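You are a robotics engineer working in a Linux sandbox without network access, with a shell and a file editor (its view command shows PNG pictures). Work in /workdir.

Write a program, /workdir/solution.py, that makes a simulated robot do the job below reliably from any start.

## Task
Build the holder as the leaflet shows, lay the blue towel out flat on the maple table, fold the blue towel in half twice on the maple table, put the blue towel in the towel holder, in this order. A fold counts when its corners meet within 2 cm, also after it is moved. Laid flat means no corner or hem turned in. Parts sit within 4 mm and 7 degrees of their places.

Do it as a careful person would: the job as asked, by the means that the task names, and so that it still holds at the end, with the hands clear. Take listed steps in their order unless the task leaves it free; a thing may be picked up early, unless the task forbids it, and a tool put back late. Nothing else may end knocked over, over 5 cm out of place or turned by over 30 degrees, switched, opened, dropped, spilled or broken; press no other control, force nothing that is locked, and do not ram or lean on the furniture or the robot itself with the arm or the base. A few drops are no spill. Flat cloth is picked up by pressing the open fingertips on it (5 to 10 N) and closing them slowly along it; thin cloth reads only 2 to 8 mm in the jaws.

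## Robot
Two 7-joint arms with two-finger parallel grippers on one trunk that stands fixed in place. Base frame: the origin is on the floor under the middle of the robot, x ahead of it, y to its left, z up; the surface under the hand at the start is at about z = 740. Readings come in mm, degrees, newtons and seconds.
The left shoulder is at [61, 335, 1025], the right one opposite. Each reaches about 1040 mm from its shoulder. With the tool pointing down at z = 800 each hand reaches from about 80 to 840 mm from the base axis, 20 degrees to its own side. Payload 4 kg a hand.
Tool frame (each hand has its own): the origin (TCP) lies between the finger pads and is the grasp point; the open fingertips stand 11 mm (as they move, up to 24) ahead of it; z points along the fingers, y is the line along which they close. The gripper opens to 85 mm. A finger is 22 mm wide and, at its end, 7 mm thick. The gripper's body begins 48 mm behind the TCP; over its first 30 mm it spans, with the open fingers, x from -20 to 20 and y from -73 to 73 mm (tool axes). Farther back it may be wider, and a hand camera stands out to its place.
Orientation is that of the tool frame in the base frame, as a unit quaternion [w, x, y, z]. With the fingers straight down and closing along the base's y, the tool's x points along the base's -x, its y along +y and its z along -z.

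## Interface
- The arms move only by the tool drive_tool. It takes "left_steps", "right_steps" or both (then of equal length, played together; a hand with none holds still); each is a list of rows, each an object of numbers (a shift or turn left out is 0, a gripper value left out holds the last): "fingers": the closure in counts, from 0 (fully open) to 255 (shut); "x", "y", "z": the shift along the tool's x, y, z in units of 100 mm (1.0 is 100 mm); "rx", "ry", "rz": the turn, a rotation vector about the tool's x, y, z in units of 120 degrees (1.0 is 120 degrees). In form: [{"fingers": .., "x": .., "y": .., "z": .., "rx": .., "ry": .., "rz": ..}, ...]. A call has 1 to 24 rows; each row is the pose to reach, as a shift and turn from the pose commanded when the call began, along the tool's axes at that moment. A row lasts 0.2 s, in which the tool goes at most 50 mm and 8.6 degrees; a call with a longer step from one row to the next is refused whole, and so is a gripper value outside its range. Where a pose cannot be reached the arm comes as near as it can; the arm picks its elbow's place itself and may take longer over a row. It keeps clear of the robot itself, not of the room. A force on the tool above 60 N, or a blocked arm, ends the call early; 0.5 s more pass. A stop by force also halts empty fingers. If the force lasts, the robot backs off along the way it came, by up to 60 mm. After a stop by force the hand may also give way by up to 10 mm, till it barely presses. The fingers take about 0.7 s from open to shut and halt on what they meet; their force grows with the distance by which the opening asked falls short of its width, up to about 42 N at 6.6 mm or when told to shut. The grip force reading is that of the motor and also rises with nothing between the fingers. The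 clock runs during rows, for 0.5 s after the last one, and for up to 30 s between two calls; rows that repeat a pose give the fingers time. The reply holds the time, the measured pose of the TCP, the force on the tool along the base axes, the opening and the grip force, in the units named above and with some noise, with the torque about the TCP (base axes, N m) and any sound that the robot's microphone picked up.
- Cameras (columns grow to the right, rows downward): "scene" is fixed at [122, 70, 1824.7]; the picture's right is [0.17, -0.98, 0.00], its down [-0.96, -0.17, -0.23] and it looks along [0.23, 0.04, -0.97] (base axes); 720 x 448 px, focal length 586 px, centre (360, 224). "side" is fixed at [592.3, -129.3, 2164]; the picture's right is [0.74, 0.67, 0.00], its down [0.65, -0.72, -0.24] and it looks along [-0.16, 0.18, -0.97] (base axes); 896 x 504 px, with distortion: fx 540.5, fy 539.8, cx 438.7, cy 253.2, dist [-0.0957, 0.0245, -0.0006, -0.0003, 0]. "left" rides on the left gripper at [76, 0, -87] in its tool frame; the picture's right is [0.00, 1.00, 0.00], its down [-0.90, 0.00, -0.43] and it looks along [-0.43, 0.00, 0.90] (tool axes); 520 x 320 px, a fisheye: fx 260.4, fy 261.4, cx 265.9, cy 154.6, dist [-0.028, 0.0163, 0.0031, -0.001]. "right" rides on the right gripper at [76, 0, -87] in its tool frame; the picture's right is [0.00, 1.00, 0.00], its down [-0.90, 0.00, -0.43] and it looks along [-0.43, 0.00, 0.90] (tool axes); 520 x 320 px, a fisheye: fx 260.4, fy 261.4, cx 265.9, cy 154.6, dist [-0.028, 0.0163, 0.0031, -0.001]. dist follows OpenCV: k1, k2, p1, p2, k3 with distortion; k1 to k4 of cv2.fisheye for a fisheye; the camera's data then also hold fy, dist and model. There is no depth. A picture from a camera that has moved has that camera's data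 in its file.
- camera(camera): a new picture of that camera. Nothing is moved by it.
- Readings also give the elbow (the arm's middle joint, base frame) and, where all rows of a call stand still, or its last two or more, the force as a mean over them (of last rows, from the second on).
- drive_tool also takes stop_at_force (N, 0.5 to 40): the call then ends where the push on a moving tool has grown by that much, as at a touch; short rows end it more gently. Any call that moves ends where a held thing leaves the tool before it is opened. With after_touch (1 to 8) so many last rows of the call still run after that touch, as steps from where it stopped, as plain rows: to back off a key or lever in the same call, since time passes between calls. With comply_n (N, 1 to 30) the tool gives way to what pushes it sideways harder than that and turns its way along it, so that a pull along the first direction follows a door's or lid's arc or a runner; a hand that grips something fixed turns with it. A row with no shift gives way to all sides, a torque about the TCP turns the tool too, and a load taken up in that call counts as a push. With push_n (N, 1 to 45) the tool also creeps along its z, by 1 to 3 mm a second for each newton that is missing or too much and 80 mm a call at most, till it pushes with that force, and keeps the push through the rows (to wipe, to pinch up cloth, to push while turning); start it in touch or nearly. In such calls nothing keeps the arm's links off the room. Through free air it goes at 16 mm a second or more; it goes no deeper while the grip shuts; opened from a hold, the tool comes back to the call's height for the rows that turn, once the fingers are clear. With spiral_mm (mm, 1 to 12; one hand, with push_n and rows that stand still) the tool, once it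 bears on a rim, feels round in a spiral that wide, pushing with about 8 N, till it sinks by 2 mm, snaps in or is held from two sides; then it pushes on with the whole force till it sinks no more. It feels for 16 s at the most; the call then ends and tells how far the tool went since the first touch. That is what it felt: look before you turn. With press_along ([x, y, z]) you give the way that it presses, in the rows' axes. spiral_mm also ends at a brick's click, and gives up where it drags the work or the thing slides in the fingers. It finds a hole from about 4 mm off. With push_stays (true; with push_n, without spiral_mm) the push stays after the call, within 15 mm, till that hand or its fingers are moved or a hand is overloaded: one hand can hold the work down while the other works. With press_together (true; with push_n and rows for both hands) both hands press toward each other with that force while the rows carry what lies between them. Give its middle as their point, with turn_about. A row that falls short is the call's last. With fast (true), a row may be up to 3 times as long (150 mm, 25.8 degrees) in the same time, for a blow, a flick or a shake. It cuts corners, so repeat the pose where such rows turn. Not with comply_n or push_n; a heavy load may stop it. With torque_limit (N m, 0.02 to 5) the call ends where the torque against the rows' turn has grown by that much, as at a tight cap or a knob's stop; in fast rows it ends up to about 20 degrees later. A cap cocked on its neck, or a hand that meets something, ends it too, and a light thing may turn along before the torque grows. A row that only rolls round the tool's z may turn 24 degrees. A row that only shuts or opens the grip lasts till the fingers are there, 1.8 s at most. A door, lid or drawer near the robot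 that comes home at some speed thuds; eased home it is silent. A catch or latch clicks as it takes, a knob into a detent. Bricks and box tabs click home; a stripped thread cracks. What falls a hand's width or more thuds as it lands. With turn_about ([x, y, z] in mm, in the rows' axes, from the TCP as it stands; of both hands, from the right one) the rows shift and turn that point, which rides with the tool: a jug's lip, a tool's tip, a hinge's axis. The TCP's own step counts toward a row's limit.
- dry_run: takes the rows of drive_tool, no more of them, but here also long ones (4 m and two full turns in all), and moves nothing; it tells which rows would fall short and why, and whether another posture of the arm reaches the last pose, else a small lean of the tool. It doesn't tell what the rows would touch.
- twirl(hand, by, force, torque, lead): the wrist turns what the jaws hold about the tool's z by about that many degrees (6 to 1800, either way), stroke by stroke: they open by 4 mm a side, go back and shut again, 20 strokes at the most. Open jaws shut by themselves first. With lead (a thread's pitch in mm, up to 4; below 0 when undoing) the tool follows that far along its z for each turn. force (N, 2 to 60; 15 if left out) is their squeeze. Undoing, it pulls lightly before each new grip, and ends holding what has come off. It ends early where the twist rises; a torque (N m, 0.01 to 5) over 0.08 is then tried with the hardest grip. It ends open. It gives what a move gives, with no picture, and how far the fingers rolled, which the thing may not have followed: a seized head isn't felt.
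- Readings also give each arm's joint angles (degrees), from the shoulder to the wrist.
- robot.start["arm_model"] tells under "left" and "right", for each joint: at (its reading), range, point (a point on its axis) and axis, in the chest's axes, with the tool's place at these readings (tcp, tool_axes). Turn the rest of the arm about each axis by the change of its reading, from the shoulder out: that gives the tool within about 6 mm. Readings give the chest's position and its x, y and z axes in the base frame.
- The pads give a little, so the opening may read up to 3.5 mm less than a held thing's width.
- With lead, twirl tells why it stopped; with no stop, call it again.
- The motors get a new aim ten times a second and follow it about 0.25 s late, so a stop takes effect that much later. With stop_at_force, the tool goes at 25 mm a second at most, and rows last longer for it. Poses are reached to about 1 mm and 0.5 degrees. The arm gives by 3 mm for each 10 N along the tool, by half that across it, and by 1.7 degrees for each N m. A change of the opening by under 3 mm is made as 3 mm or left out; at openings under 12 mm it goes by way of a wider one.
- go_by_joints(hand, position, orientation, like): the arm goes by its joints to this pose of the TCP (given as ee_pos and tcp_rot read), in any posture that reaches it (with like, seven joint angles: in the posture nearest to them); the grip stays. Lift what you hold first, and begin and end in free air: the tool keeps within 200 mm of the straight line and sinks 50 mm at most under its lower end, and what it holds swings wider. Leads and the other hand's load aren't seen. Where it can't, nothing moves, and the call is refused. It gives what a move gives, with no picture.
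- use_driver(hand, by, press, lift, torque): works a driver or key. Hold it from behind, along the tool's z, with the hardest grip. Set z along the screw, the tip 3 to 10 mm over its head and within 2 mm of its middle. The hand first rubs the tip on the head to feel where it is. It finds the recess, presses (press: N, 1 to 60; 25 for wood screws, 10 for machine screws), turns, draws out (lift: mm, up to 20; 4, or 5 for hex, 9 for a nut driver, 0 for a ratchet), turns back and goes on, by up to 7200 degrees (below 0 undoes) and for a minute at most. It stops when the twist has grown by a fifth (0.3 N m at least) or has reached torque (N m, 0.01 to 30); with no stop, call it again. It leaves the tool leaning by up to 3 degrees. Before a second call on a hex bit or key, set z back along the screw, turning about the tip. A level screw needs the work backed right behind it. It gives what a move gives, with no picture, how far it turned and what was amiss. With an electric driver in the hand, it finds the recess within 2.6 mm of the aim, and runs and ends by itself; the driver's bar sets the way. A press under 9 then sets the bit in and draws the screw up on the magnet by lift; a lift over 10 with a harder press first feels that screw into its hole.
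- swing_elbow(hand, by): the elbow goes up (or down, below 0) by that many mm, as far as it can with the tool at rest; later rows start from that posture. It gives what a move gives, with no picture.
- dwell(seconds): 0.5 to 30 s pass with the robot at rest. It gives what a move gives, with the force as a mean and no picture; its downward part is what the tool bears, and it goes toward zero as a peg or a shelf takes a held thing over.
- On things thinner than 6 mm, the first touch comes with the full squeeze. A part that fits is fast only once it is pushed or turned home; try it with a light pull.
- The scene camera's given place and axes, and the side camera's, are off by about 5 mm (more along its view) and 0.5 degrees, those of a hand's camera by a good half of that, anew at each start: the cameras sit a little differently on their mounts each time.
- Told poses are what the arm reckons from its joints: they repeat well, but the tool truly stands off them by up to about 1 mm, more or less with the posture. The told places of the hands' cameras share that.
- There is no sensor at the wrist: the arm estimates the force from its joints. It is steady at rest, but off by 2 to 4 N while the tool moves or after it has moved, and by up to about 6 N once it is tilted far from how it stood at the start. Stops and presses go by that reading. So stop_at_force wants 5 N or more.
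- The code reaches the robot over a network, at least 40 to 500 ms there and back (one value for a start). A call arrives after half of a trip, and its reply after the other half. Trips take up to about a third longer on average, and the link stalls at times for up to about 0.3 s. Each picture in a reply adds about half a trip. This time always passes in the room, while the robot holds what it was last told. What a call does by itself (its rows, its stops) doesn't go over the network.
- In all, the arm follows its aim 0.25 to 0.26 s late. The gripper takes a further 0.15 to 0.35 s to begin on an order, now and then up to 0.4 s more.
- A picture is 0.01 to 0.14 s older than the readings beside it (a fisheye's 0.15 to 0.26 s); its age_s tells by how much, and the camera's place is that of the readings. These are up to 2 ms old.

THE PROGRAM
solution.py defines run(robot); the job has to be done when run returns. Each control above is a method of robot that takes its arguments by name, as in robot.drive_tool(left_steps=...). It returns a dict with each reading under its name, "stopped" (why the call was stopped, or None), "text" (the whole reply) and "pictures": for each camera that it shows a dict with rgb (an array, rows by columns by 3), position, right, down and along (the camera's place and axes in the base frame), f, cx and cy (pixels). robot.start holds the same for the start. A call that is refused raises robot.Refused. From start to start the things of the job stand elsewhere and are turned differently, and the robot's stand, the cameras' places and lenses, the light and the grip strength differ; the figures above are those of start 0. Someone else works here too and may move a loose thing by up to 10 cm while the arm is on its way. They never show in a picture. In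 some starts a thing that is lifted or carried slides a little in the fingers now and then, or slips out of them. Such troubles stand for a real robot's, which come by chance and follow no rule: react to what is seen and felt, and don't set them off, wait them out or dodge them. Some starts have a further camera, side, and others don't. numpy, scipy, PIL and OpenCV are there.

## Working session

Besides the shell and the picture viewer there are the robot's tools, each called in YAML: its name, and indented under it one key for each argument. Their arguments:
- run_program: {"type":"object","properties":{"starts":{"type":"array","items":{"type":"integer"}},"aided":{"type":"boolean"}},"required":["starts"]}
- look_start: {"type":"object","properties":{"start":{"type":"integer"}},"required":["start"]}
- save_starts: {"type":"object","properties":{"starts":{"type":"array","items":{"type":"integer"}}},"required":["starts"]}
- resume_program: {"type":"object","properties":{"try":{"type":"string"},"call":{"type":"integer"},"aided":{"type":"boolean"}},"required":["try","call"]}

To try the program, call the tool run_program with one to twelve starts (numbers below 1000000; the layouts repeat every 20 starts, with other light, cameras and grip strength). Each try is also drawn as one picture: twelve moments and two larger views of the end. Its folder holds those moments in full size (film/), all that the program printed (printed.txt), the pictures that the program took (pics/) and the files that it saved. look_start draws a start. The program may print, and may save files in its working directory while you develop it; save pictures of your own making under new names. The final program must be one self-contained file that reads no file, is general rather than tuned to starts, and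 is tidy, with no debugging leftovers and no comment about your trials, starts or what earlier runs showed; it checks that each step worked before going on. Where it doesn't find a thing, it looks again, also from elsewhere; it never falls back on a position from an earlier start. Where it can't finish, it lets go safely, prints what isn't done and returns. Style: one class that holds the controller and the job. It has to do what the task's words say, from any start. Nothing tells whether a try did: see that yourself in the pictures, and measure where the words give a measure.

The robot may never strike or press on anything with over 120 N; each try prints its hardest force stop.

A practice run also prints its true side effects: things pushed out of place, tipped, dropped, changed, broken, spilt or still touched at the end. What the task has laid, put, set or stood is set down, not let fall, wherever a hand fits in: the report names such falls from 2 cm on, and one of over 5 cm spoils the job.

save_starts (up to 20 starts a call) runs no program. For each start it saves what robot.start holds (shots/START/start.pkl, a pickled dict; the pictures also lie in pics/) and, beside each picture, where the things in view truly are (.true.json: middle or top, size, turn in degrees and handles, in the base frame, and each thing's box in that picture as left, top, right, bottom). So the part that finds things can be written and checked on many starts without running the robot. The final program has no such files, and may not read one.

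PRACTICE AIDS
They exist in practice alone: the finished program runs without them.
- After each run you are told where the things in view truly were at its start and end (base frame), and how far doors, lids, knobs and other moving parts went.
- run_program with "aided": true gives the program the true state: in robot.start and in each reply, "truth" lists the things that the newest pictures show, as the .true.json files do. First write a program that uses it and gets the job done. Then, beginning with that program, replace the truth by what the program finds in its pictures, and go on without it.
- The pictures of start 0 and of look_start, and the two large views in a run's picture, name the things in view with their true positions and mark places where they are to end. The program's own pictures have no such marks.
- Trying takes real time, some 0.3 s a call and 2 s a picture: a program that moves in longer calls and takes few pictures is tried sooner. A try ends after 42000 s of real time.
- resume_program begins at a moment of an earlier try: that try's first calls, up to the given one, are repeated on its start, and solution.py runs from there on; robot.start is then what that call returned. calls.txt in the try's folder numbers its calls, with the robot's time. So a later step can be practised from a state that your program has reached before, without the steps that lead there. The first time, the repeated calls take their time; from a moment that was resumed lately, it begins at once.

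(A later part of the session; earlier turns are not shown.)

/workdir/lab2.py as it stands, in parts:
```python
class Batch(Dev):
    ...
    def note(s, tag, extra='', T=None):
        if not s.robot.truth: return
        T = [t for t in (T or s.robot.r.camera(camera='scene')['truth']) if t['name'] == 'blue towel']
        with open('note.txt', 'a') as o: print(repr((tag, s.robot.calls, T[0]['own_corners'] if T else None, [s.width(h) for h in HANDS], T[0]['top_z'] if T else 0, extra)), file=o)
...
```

View /workdir/v/h.png

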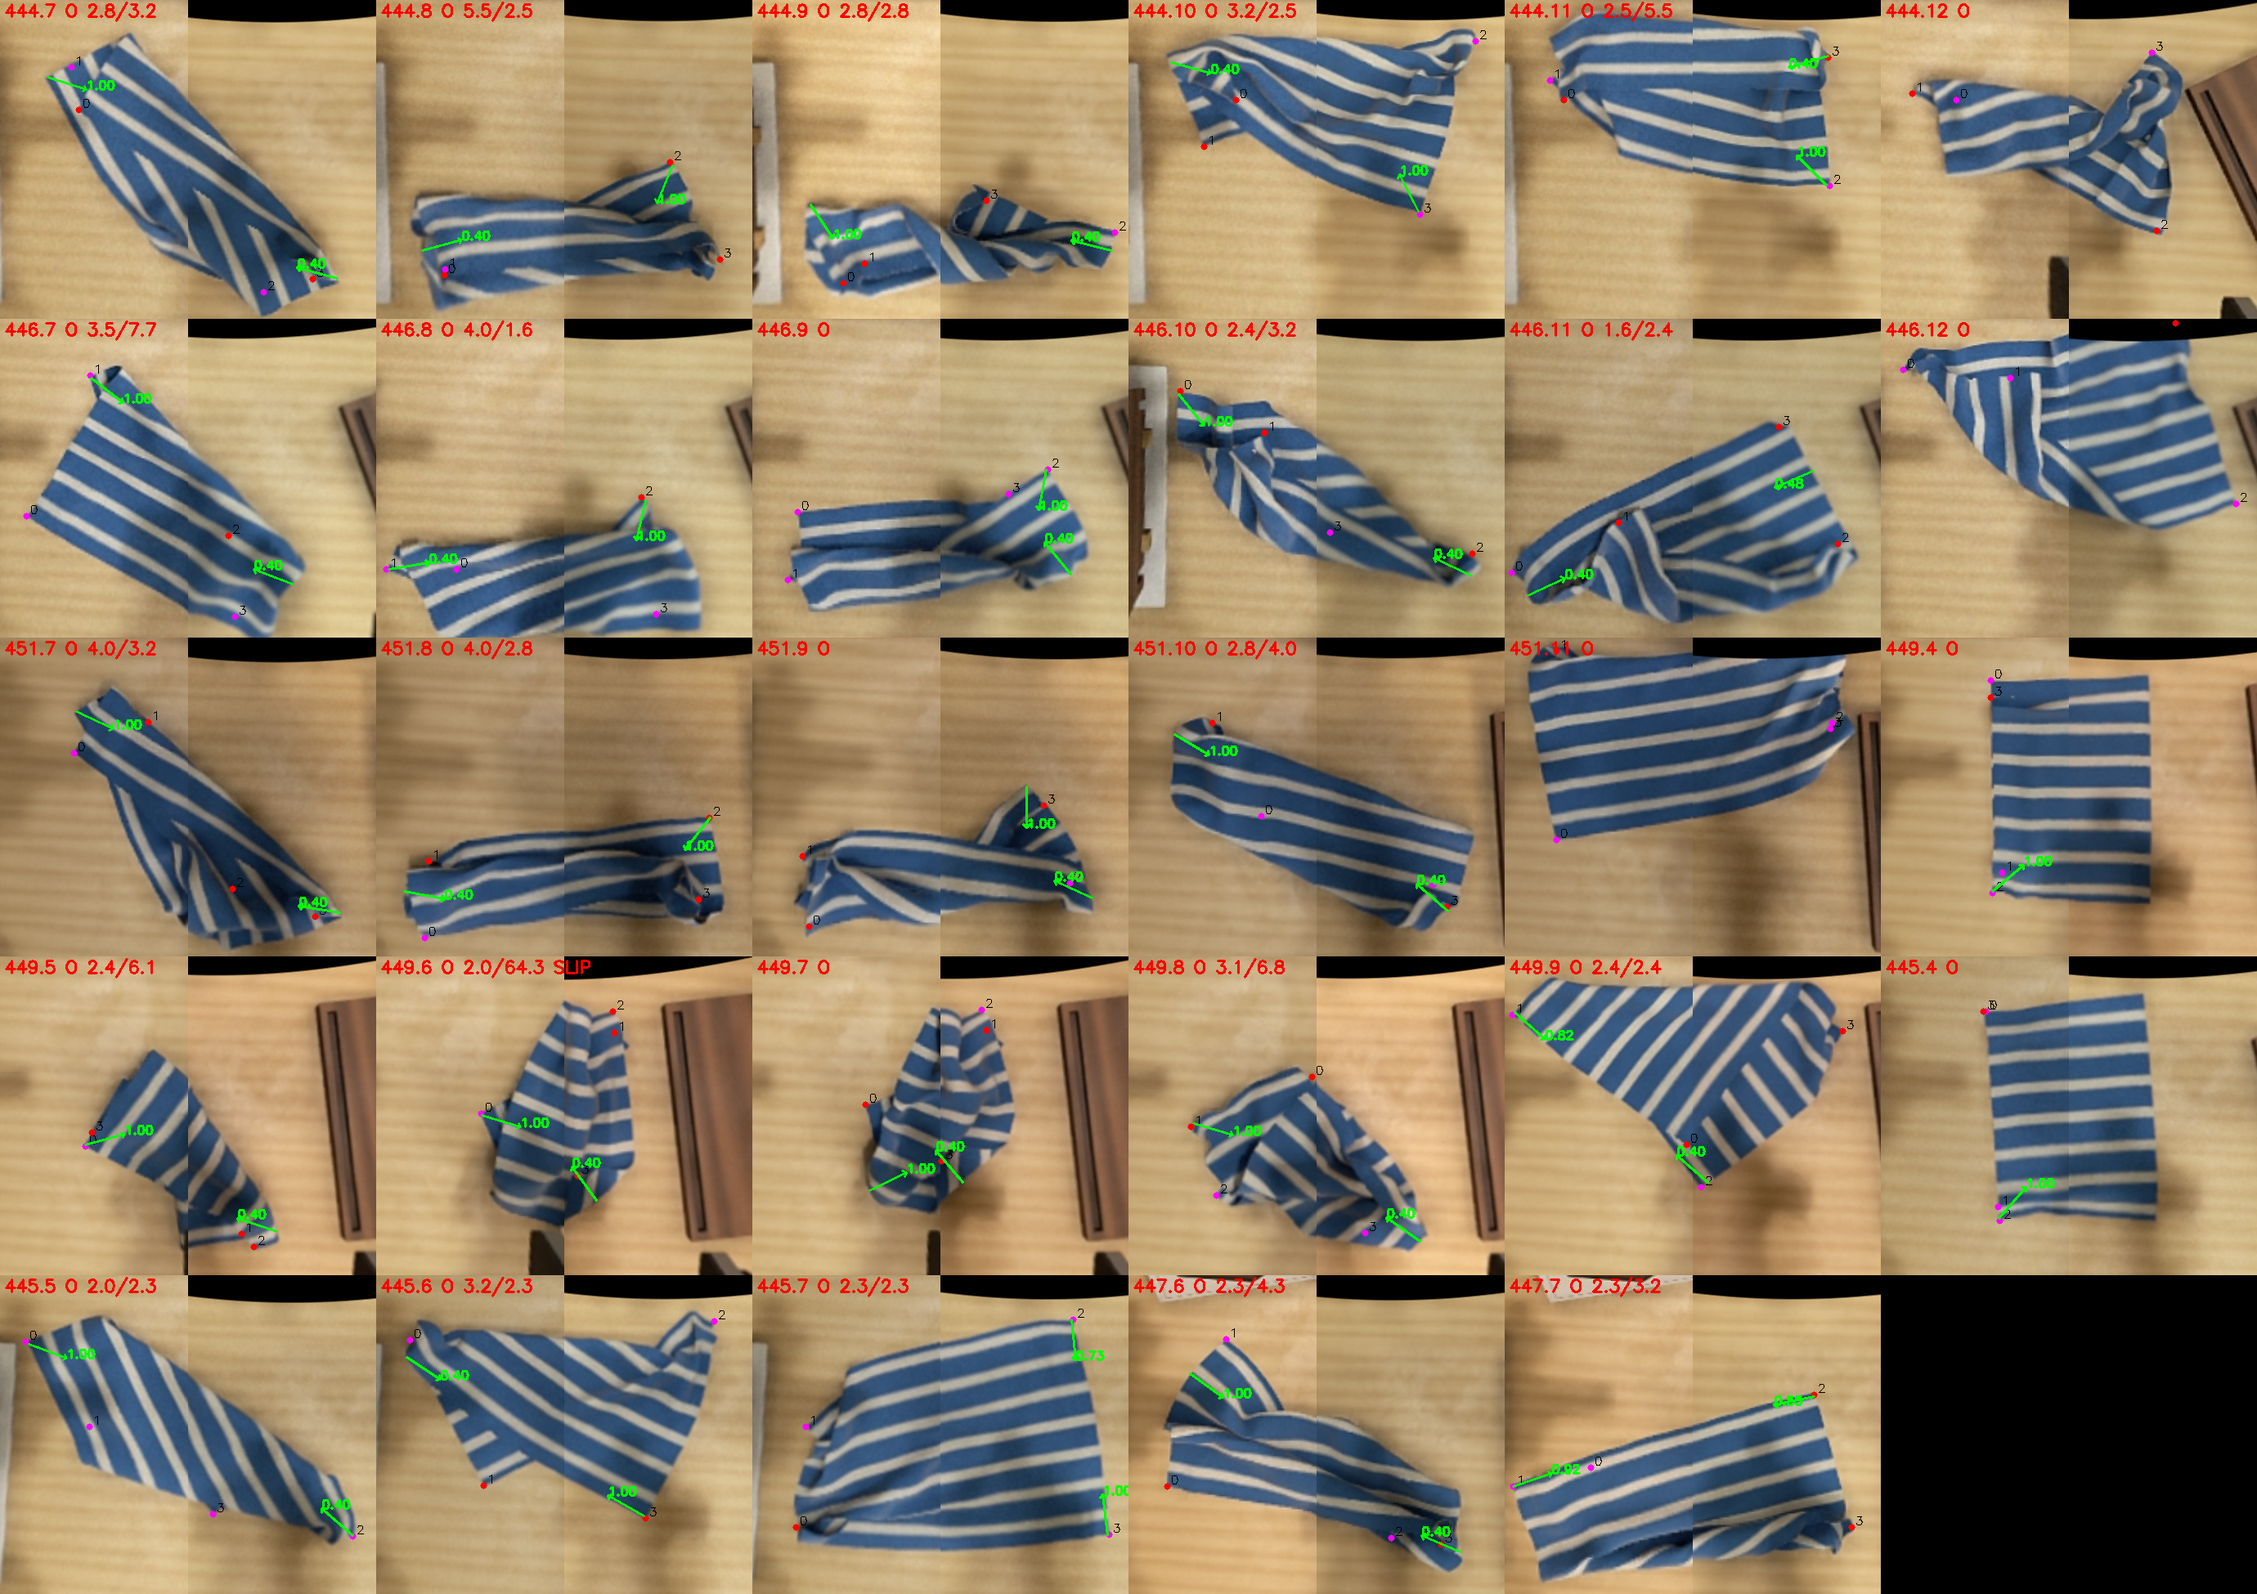

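```bash
cd /workdir; python - <<'E'
import glob,numpy as np
np.set_printoptions(precision=0,suppress=True,linewidth=200)
for d in sorted(glob.glob('runs/08[789]_start*')+glob.glob('runs/090_start*')):
    try: N=[eval(l) for l in open(d+'/note.txt')]
    except FileNotFoundError: continue
    o=[]
    for tag,calls,c,w,top,ex in N:
        if c is None: continue
        c=np.array(c); D=lambda i,j:np.linalg.norm(c[i]-c[j])
        if tag=='at1': o.append(f'|1 D{D(0,2)-D(1,3):.0f} z{(c[:,2]-740).astype(int).tolist()} L{D(0,3):.0f},{D(1,2):.0f} S{D(0,1):.0f},{D(2,3):.0f}'.replace(', ',','))
        if tag=='at2': o.append(f'2:{D(0,3):.0f},{D(1,2):.0f}')
        if tag in('at3','at4','at5'): o.append(f'{tag[2]}:{max(D(0,3),D(1,2),D(0,1),D(2,3)):.0f}/{max(D(0,2),D(1,3)):.0f}')
    print(d[5:8],d[-3:],*o)
E
python - <<'E'
import numpy as np
for d in ('448','451','453','446'):
    print(d)
    for l in open(f'/workdir/runs/090_start{d}/note.txt'):
        tag,calls,c,w,top,ex=eval(l)
        if c and (tag[0]=='4' or tag in('at4','at5') or d=='451' and tag in('at1','atS','at2')) and calls<200: print('  ',tag,calls,(np.array(c)-[0,0,740]).astype(int).tolist(),w,top-740)
E
```

```text
087 372 |1 D39 z[1,1,1,1] L356,388 S262,238
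087 373 |1 D4 z[1,1,1,1] L386,389 S269,270 2:3,5 3:18/20 3:18/22 3:21/24
087 374 |1 D8 z[1,3,11,1] L391,389 S270,261 2:4,9 4:14/15 5:17/19
087 375 |1 D7 z[10,1,2,1] L384,394 S267,266 2:4,5
087 376 |1 D4 z[1,1,9,2] L390,391 S266,267 2:2,9 4:15/15 5:22/20
087 377 |1 D28 z[1,1,1,1] L372,393 S269,262 2:23,5 3:38/38
087 378 |1 D5 z[1,1,7,1] L393,390 S270,267 2:3,7
087 379 |1 D0 z[1,1,9,1] L389,388 S271,266 2:2,10
087 380 |1 D10 z[1,1,9,1] L391,391 S273,267 2:4,11 3:27/32 3:41/46
087 381 |1 D5 z[2,1,3,1] L394,394 S271,269 2:2,4 |1 D2 z[1,1,1,1] L394,388 S272,268 2:2,3
087 382 |1 D3 z[1,1,11,1] L392,390 S271,268 2:2,10 2:18,17 |1 D9 z[1,1,1,1] L388,393 S275,263 2:2,4
088 392 |1 D6 z[1,1,5,1] L388,390 S268,266 2:3,6 4:20/22 5:19/21
088 393 |1 D7 z[1,1,6,1] L393,390 S268,271 2:2,7 4:21/21 5:17/20
088 394 |1 D13 z[1,1,7,1] L389,393 S271,268 2:3,6 4:19/19 5:18/19
088 395 |1 D3 z[2,1,13,1] L391,388 S267,264 2:4,12
088 396 |1 D12 z[1,1,5,1] L395,391 S271,273 2:3,7 4:22/22 5:17/20
088 397 |1 D8 z[1,1,6,1] L385,392 S269,261 2:2,6 4:17/16 5:18/19
088 398 |1 D11 z[1,11,13,1] L390,381 S263,268 2:3,13
088 399 |1 D7 z[1,1,8,1] L392,389 S269,266 2:2,6 3:34/33 4:31/31 5:19/20
088 400 |1 D2 z[1,1,6,1] L395,390 S267,272 2:3,7 4:22/22 5:18/19
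088 401 |1 D4 z[1,1,8,1] L388,389 S271,269 2:2,5 4:21/19 5:14/17
088 402 |1 D7 z[1,1,12,1] L393,384 S274,264 2:3,5 3:23/24 4:19/19 5:20/22
088 403
089 412 |1 D3 z[1,1,5,1] L392,389 S271,272 2:3,5 4:19/22 5:17/17
089 413 |1 D11 z[1,1,5,1] L392,391 S271,267 2:2,4 |1 D-3 z[1,1,1,1] L393,387 S272,269 2:12,6
089 414 |1 D7 z[1,1,4,1] L390,393 S271,275 2:3,7
089 415 |1 D4 z[1,1,1,1] L391,393 S269,268 2:3,2
089 416 |1 D5 z[1,1,3,1] L396,386 S268,268 2:3,4
089 417 |1 D7 z[1,1,9,1] L389,393 S271,266 2:2,7 4:12/15 5:16/15
089 418 |1 D2 z[1,1,7,1] L391,391 S272,271 2:3,6 3:24/30 3:27/32
089 419
089 420 |1 D5 z[1,3,1,2] L392,390 S271,272 2:2,2
089 421 |1 D-1 z[1,1,1,1] L392,390 S271,261 2:5,4 3:10/12 4:9/12 5:15/16
089 422 |1 D3 z[1,1,3,1] L390,391 S272,269 2:3,6 3:28/32 3:30/32
089 423 |1 D5 z[1,1,3,1] L392,390 S271,269 2:2,4
090 444 |1 D5 z[1,1,10,1] L391,387 S274,265 2:4,9 3:12/14 3:9/11
090 445 |1 D0 z[1,1,12,1] L392,388 S272,266 2:4,10 |1 D6 z[5,2,1,2] L395,386 S266,265 2:5,5 3:10/13 4:10/13 5:14/16
090 446 |1 D11 z[1,1,4,1] L389,389 S270,270 2:3,6 3:9/12 4:8/11 5:9/12
090 447 |1 D6 z[1,1,10,1] L393,388 S270,267 2:2,9 3:11/15 4:8/13 |1 D-5 z[1,1,12,1] L385,385 S270,263
090 448 |1 D10 z[1,1,6,1] L387,389 S268,268 2:3,6 3:10/13 4:11/13 5:27/25
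090 449 |1 D9 z[1,1,3,1] L387,387 S270,270 2:2,5
090 450 |1 D9 z[1,1,6,1] L393,396 S272,271 2:3,6 3:14/15 4:9/13 5:12/13
090 451 |1 D16 z[1,19,11,1] L387,383 S266,266 2:3,26 3:24/22 4:25/22
090 452 |1 D6 z[1,1,7,1] L393,390 S270,274 2:3,8 3:11/14 4:8/12 5:13/15
090 453 |1 D4 z[1,1,12,1] L393,387 S271,266 2:3,9 2:2,6 3:15/17 4:13/14 5:19/21
090 454 |1 D11 z[1,10,9,1] L389,389 S268,266 2:3,12 2:3,12 2:4,15
090 455 |1 D9 z[1,9,3,1] L389,385 S267,268 2:3,6 2:6,11 2:22,32 |1 D11 z[1,10,3,1] L383,386 S262,262 2:19,10 3:25/18 4:19/15
448
   at4 147 [[335, 140, 3], [339, 136, 1], [332, 128, 1], [334, 134, 7]] [85.3, 84.8] 23.0
   4closed 153 [[334, 144, 3], [338, 139, 1], [331, 131, 1], [333, 137, 7]] [6.0, 3.9] 21.0
   4hung 156 [[340, 35, 37], [343, 20, 41], [338, 14, 43], [337, 36, 45]] [4.4, 3.9] 180.0
   4over 159 [[305, -92, 92], [304, -108, 96], [297, -113, 98], [302, -90, 100]] [4.4, 3.9] 235.0
   4low 162 [[288, -157, 22], [300, -181, 21], [283, -171, 20], [284, -163, 25]] [5.2, 3.9] 47.0
   4free 167 [[293, -150, 21], [304, -175, 21], [288, -164, 20], [290, -155, 26]] [23.1, 23.1] 36.0
   at5 174 [[293, -150, 21], [304, -175, 21], [288, -164, 20], [290, -155, 26]] [23.1, 85.3] 36.0
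451
   atS 85 [[531, -41, 1], [279, -20, 17], [264, 353, 11], [530, 346, 1]] [85.2, 85.2] 17.0
   at1 97 [[531, -41, 1], [266, -30, 19], [264, 353, 11], [530, 346, 1]] [85.2, 85.2] 19.0
   at2 117 [[547, 208, 1], [288, 191, 1], [276, 206, 18], [545, 210, 2]] [85.2, 85.2] 18.0
   at4 159 [[339, 166, 5], [355, 147, 6], [336, 152, 1], [336, 158, 7]] [85.2, 85.2] 23.0
453
   at4 167 [[333, 278, 3], [337, 276, 1], [333, 264, 1], [332, 272, 6]] [85.2, 84.8] 16.0
   4closed 173 [[331, 282, 3], [335, 280, 1], [331, 268, 1], [330, 275, 7]] [4.8, 4.0] 22.0
   4hung 176 [[332, 174, 40], [335, 160, 40], [334, 154, 45], [331, 175, 46]] [4.0, 4.0] 181.0
   4over 179 [[326, 47, 94], [325, 33, 95], [323, 27, 100], [326, 48, 101]] [4.0, 4.0] 236.0
   4low 182 [[311, -24, 21], [314, -26, 20], [306, -43, 20], [309, -28, 25]] [4.8, 4.0] 48.0
   4free 187 [[318, -14, 21], [321, -17, 20], [312, -34, 20], [317, -19, 23]] [22.4, 23.2] 36.0
   at5 194 [[318, -14, 21], [321, -17, 20], [312, -34, 20], [317, -19, 23]] [22.4, 84.8] 36.0
446
   at4 144 [[331, 215, 4], [335, 210, 1], [330, 204, 1], [330, 210, 5]] [85.1, 85.1] 20.0
   4closed 150 [[329, 219, 4], [333, 213, 1], [328, 208, 1], [328, 212, 5]] [5.1, 4.5] 20.0
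   4hung 153 [[332, 91, 39], [336, 85, 43], [334, 81, 43], [334, 93, 47]] [4.8, 4.5] 180.0
   4over 156 [[230, -102, 93], [237, -107, 95], [235, -112, 96], [231, -101, 100]] [4.8, 4.5] 235.0
   4low 159 [[252, -167, 23], [259, -169, 20], [257, -177, 20], [253, -171, 24]] [5.1, 4.5] 45.0
   4free 164 [[253, -162, 23], [259, -164, 20], [257, -173, 20], [253, -166, 24]] [23.2, 23.7] 37.0
   at5 171 [[253, -162, 23], [259, -164, 20], [257, -173, 20], [253, -166, 24]] [23.2, 85.1] 37.0
```

```bash
cd /workdir; tail -25 runs/090_start454/say.txt | cut -c1-230; grep -n "^#2[6-9][0-9]" -A1 runs/090_start454/log.txt | grep -v "^--" | cut -c1-170 | tail -70
```

```text
centre [414.   26.3] [418.6 222.3] outline [412.6  26.3] [415.1 222.4] ply 2.8 #135 t289(1344) 
SLIPPED #145 t317(1552)  l: [418.5 206.6 737.9] F[-0.2, 0.9, 5.1] w64.8 r: [415.7  41.1 736.3] F[-0.8, -1.7, 3.7] w64.3
SEE p25 stray 6 gaps [3. 2. 2. 6.] sides [278. 193. 279. 197.] mid [418. 125.] | open 0.52 top 751 L 4 15 S 273 269 D 266 276 [[559,216,1],[286,222,1],[294,229,11],[562,213,2]] #155 t331(1594) 
BEGIN 2 #155 t331(1594) 
centre [415.2  27.5] [427.8 222.1] outline [413.6  27.5] [423.4 222.4] ply 2.8 #155 t331(1594) 
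SLIPPED #164 t352(1724)  l: [427.  207.5 738.3] F[-0.3, -0.4, 6.0] w64.8 r: [416.1  43.4 736.5] F[-0.8, -0.9, 5.9] w64.3
SEE p27 stray 7 gaps [3. 2. 6. 7.] sides [279. 194. 282. 197.] mid [425. 125.] | open 0.51 top 752 L 5 16 S 273 267 D 264 276 [[567,214,1],[294,225,1],[304,232,11],[570,210,2]] #174 t367(1768) 
BEGIN O #174 t367(1768) 
340 m3.44 s0.53 [300. 232.] 1.00 a-55 i35 #174 t367(1768) 
SEE p29 stray 39 gaps [22. 39.  7.  7.] sides [108. 370. 185. 361.] mid [350. 146.] | open 0.47 top 783 L 144 372 S 92 273 D 408 154 [[487,282,13],[395,287,11],[270,-63,3],[449,143,5]] #196 t414(1967) 
BEGIN O #196 t414(1967) 
390.0 m2.95 s0.48 [486. 282.] 1.00 a-145 i-55 [258. -40.] 0.40 a36 i126 #196 t414(1968) 
gap 298 #205 t433(2073)  l: [ 399.9  302.8 1023. ] F[0.3, 0.0, -0.1] w2.4 r: [ 400.1    5.4 1022.6] F[-1.1, -0.8, 0.7] w4.0
SEE p31 stray 185 gaps [185.  35.  25.   6.] sides [196. 366. 197. 335.] mid [447. 166.] | open 0.33 top 774 L 164 352 S 96 227 D 366 126 [[505,327,1],[417,291,13],[548,-36,1],[455,171,1]] #221 t461(2241) 
BEGIN O #221 t461(2241) 
340 m2.91 s0.32 [356. 288.] 1.00 a-34 i-124 [510. 322.] 0.40 a-126 i-36 #221 t461(2242) 
SLIPPED #232 t488(2357)  l: [382.9 271.6 780. ] F[-0.2, 0.7, 0.4] w8.0 r: [465.5 161.  910.4] F[-1.0, -0.4, 1.6] w48.4
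SEE p33 stray 35 gaps [6. 2. 0. 4.] sides [144. 365. 156. 250.] mid [440. 175.] | open 0.37 top 767 L 176 370 S 116 226 D 376 145 [[509,338,1],[399,304,15],[545,-36,1],[455,171,1]] #242 t501(2402) 
BEGIN O #242 t501(2402) 
340 m2.84 s0.35 [344. 294.] 1.00 a-33 i-123 [504. 334.] 0.40 a-121 i-31 #242 t501(2403) 
SLIPPED #253 t531(2549)  l: [368.6 278.5 780.2] F[0.0, -0.8, -0.7] w3.6 r: [460.9 174.5 909.4] F[-0.7, -0.1, 1.0] w48.4
SEE p35 stray 98 gaps [53. 40. 23.  8.] sides [ 32. 383. 210. 337.] mid [432. 191.] | open 0.38 top 766 L 186 372 S 122 215 D 379 157 [[499,359,1],[384,319,14],[540,-18,1],[454,179,1]] #263 t544(2594) 
BEGIN O #263 t544(2594) 
340 m3.13 s0.38 [326. 302.] 1.00 a-27 i-117 [504. 342.] 0.40 a-142 i-52 #263 t544(2595) 
SLIPPED #278 t580(2787)  l: [352.  289.4 780.7] F[0.1, -0.8, 0.1] w4.4 r: [482.3 325.4 900. ] F[0.3, -0.7, -0.3] w48.0
4766:#260 play {} clock: 541.1
4767-left_ee_pos: [368.4, 377.0, 923.1]
4786:#261 play {} clock: 543.5
4787-left_ee_pos: [455.2, 251.7, 1079.7]
4806:#264 play {} clock: 548.2
4807-left_ee_pos: [455.0, 252.1, 1079.7]
4826:#265 play {} clock: 550.3
4827-left_ee_pos: [351.1, 289.1, 924.5]
4846:#266 play {} clock: 551.5
4847-left_ee_pos: [351.7, 288.8, 809.5]
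4866:#267 play {'stop_at_force': 9} clock: 554.0
4867-left_ee_pos: [351.7, 287.9, 763.1]
4886:#268 play {'push_n': 7} clock: 555.1
4887-left_ee_pos: [350.9, 288.7, 763.1]
4908:#269 play {'push_n': 7} clock: 563.7
4909-left_ee_pos: [352.5, 288.9, 766.4]
4930:#270 play {} clock: 564.8
4931-left_ee_pos: [351.1, 289.2, 767.4]
4952:#271 play {} clock: 566.2
4953-left_ee_pos: [352.2, 289.4, 805.1]
4972:#272 untangle {'hand': 'right', 'position': [430.0, -484.9, 1004.0], 'orientation': [3.749399456654644e-33, 1.0, 6.123233995736766e-17, -6.123233995736766e-17], 'lik
4973-left_ee_pos: [352.0, 289.5, 804.7]
4991:#273 play {} clock: 576.7
4992-left_ee_pos: [352.0, 289.5, 804.7]
5011:#274 play {} clock: 577.5
5012-left_ee_pos: [352.1, 289.4, 804.7]
5032:#275 play {} clock: 578.2
5033-left_ee_pos: [352.0, 289.5, 804.7]
5052:#276 play {} clock: 579.0
5053-left_ee_pos: [352.0, 289.5, 804.7]
5073:#277 play {} clock: 579.7
5074-left_ee_pos: [352.0, 289.5, 804.7]
5093:#278 play {} clock: 580.5
5094-left_ee_pos: [352.0, 289.5, 804.7]
5114:#279 play {} clock: 581.2
5115-left_ee_pos: [352.0, 289.5, 804.7]
5136:#280 play {'stop_at_force': 9} clock: 582.7
5137-left_ee_pos: [352.0, 289.8, 782.7]
5157:#281 play {} clock: 584.2
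5158-left_ee_pos: [351.9, 289.8, 782.8]
5179:#282 play {} clock: 585.2
5180-left_ee_pos: [352.1, 289.4, 804.5]
5200:#283 play {} clock: 586.4
5201-left_ee_pos: [351.9, 289.5, 804.3]
5222:#284 play {} clock: 587.3
5223-left_ee_pos: [351.9, 289.5, 804.3]
5243:#285 play {} clock: 588.1
5244-left_ee_pos: [351.7, 289.7, 814.3]
5265:#286 play {} clock: 588.7
5266-left_ee_pos: [351.8, 289.6, 814.3]
5290:#287 play {} clock: 590.0
5291-left_ee_pos: [351.7, 289.6, 814.3]
5312:#288 play {} clock: 590.7
5313-left_ee_pos: [351.8, 289.6, 814.3]
5334:#289 play {} clock: 591.5
5335-left_ee_pos: [351.7, 289.6, 814.3]
5356:#290 play {} clock: 593.0
5357-left_ee_pos: [351.7, 289.6, 814.3]
5379:#291 play {} clock: 593.8
5380-left_ee_pos: [351.7, 289.6, 815.7]
```

```bash
cd /workdir; ls; wc -l src/*; cat mk2.sh; cat e67.py; cat lab2.py
```

```text
base.py
c1.py
cloth0.py
cloth1.py
ds.py
e1.py
e10.py
e11.py
e12.py
e13.py
e14.py
e15.py
e16.py
e17.py
e18.py
e19.py
e2.py
e20.py
e21.py
e22.py
e23.py
e24.py
e25.py
e26.py
e27.py
e28.py
e29.py
e3.py
e30.py
e31.py
e32.py
e33.py
e34.py
e35.py
e36.py
e37.py
e38.py
e39.py
e4.py
e40.py
e41.py
e42.py
e43.py
e44.py
e45.py
e46.py
e47.py
e48.py
e49.py
e5.py
e50.py
e51.py
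e52.py
e53.py
e54.py
e55.py
e56.py
e57.py
e58.py
e59.py
e6.py
e60.py
e61.py
e62.py
e63.py
e64.py
e65.py
e66.py
e66n.py
e67.py
e7.py
e8.py
e9.py
f2.py
jl.py
l2.py
lab.py
lab2.py
lg.py
lib0.py
m1.py
m2.py
m3.py
mk.sh
mk2.sh
mkl.sh
mkr.sh
mock.py
mont.py
motion.py
nb.py
nc.py
nd.py
off.py
old
p2.py
p3.py
pics
pk.py
q.sh
r0.py
r1.py
r2.py
runs
sh.py
shots
sim
solution.py
src
st.py
start0
sv.sh
t1.py
t10.py
t11.py
t12.py
t13.py
t14.py
t15.py
t16.py
t17.py
t18.py
t19.py
t2.py
t20.py
t21.py
t22.py
t23.py
t24.py
t25.py
t26.py
t27.py
t28.py
t29.py
t3.py
t30.py
t31.py
t32.py
t33.py
t34.py
t35.py
t36.py
t37.py
t38.py
t39.py
t4.py
t5.py
t6.py
t7.py
t8.py
t9.py
tc.py
th.py
tk.py
tn.py
tq.py
tr.py
tr2.py
tr3.py
ts.sh
tv.py
tw.py
tz.py
v
vt.py
  370 src/a_head.py
  235 src/b_move.py
  153 src/c_see.py
  319 src/d_build.py
  348 src/e_towel.py
   56 src/y_dev.py
 1481 total
#!/bin/bash
cd /workdir; cat src/[a-x]_*.py src/y_dev.py lab2.py $1 > solution.py; python -c "import solution"
class Forced(Batch):
    force = None
    def stop(s, kind):
        if s.force == kind: s.force = 'done'; s.say('FORCED ' + kind, []); return True
    def fold_once(s, t):
        if s.force == 'done' and s.quit: raise TimeoutError
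        Batch.fold_once(s, t)
    def fold_again(s, t):
        if s.stop('half'): s.begin('O', t); return s.open_out(t, np.random.default_rng(1))
        Batch.fold_again(s, t)
    def stow(s, t):
        if s.stop('packet'): s.begin('O', t); s.open_out(t, np.random.default_rng(1)); return False
        return Batch.stow(s, t)
    def lies_in_holder(s):
        r = Batch.lies_in_holder(s); s.say(f'IN HOLDER {r}', [])
        return r and not s.stop('holder')
def run(robot):
    J = Forced(Spy(robot)); k = J.layout() if J.robot.truth else 0
    J.assemble = not J.robot.truth; J.limit = 3100
    J.force = v = J.robot.truth and ['holder', 'half', 'holder', 'packet'][k % 4]; J.quit = v != 'half'
    open('V.txt', 'w').write(repr(v))
    with suppress(TimeoutError): J.run()
class Batch(Dev):
    ims = []; stage = ''; limit = 3300; assemble = True
    def note(s, tag, extra='', T=None):
        if not s.robot.truth: return
        T = [t for t in (T or s.robot.r.camera(camera='scene')['truth']) if t['name'] == 'blue towel']
        with open('note.txt', 'a') as o: print(repr((tag, s.robot.calls, T[0]['own_corners'] if T else None, [s.width(h) for h in HANDS], T[0]['top_z'] if T else 0, extra)), file=o)
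    def pic(s, tag, hand='left'): s.robot.camera(hand); s.note('pic', (tag, s.robot.n), s.robot.truth)
    def cn(s, tag):
        if s.stage in '234' and tag in ('closed', 'hung', 'low') or s.stage + tag in ('4over', '4free', '2tent'): s.note(s.stage + tag)
        if s.stage == '2' and tag in ('tent', 'lifted') or s.stage in '34' and tag == 'closed': s.pic(s.stage + tag)
    def begin(s, stage, t):
        s.stage = stage
        s.note('at' + stage, t and (round(t.stray), t.sides.round().tolist()), s.robot.truth); s.say('BEGIN ' + stage, [])
        if time.time() - s.robot.T > s.limit and stage not in '245' and s.robot.truth: raise TimeoutError
    def find_slat(s, *a):
        if time.time() - s.robot.T > s.limit and s.robot.truth: raise TimeoutError
        return Dev.find_slat(s, *a)
    def build_holder(s):
        if s.assemble: Dev.build_holder(s); s.say('BUILT', [])
        else: [s.calibrate(hand) for hand in ('right', 'left')]
        open('mount.txt', 'w').write(repr({h: m.tolist() for h, m in s.mount.items()}))
```

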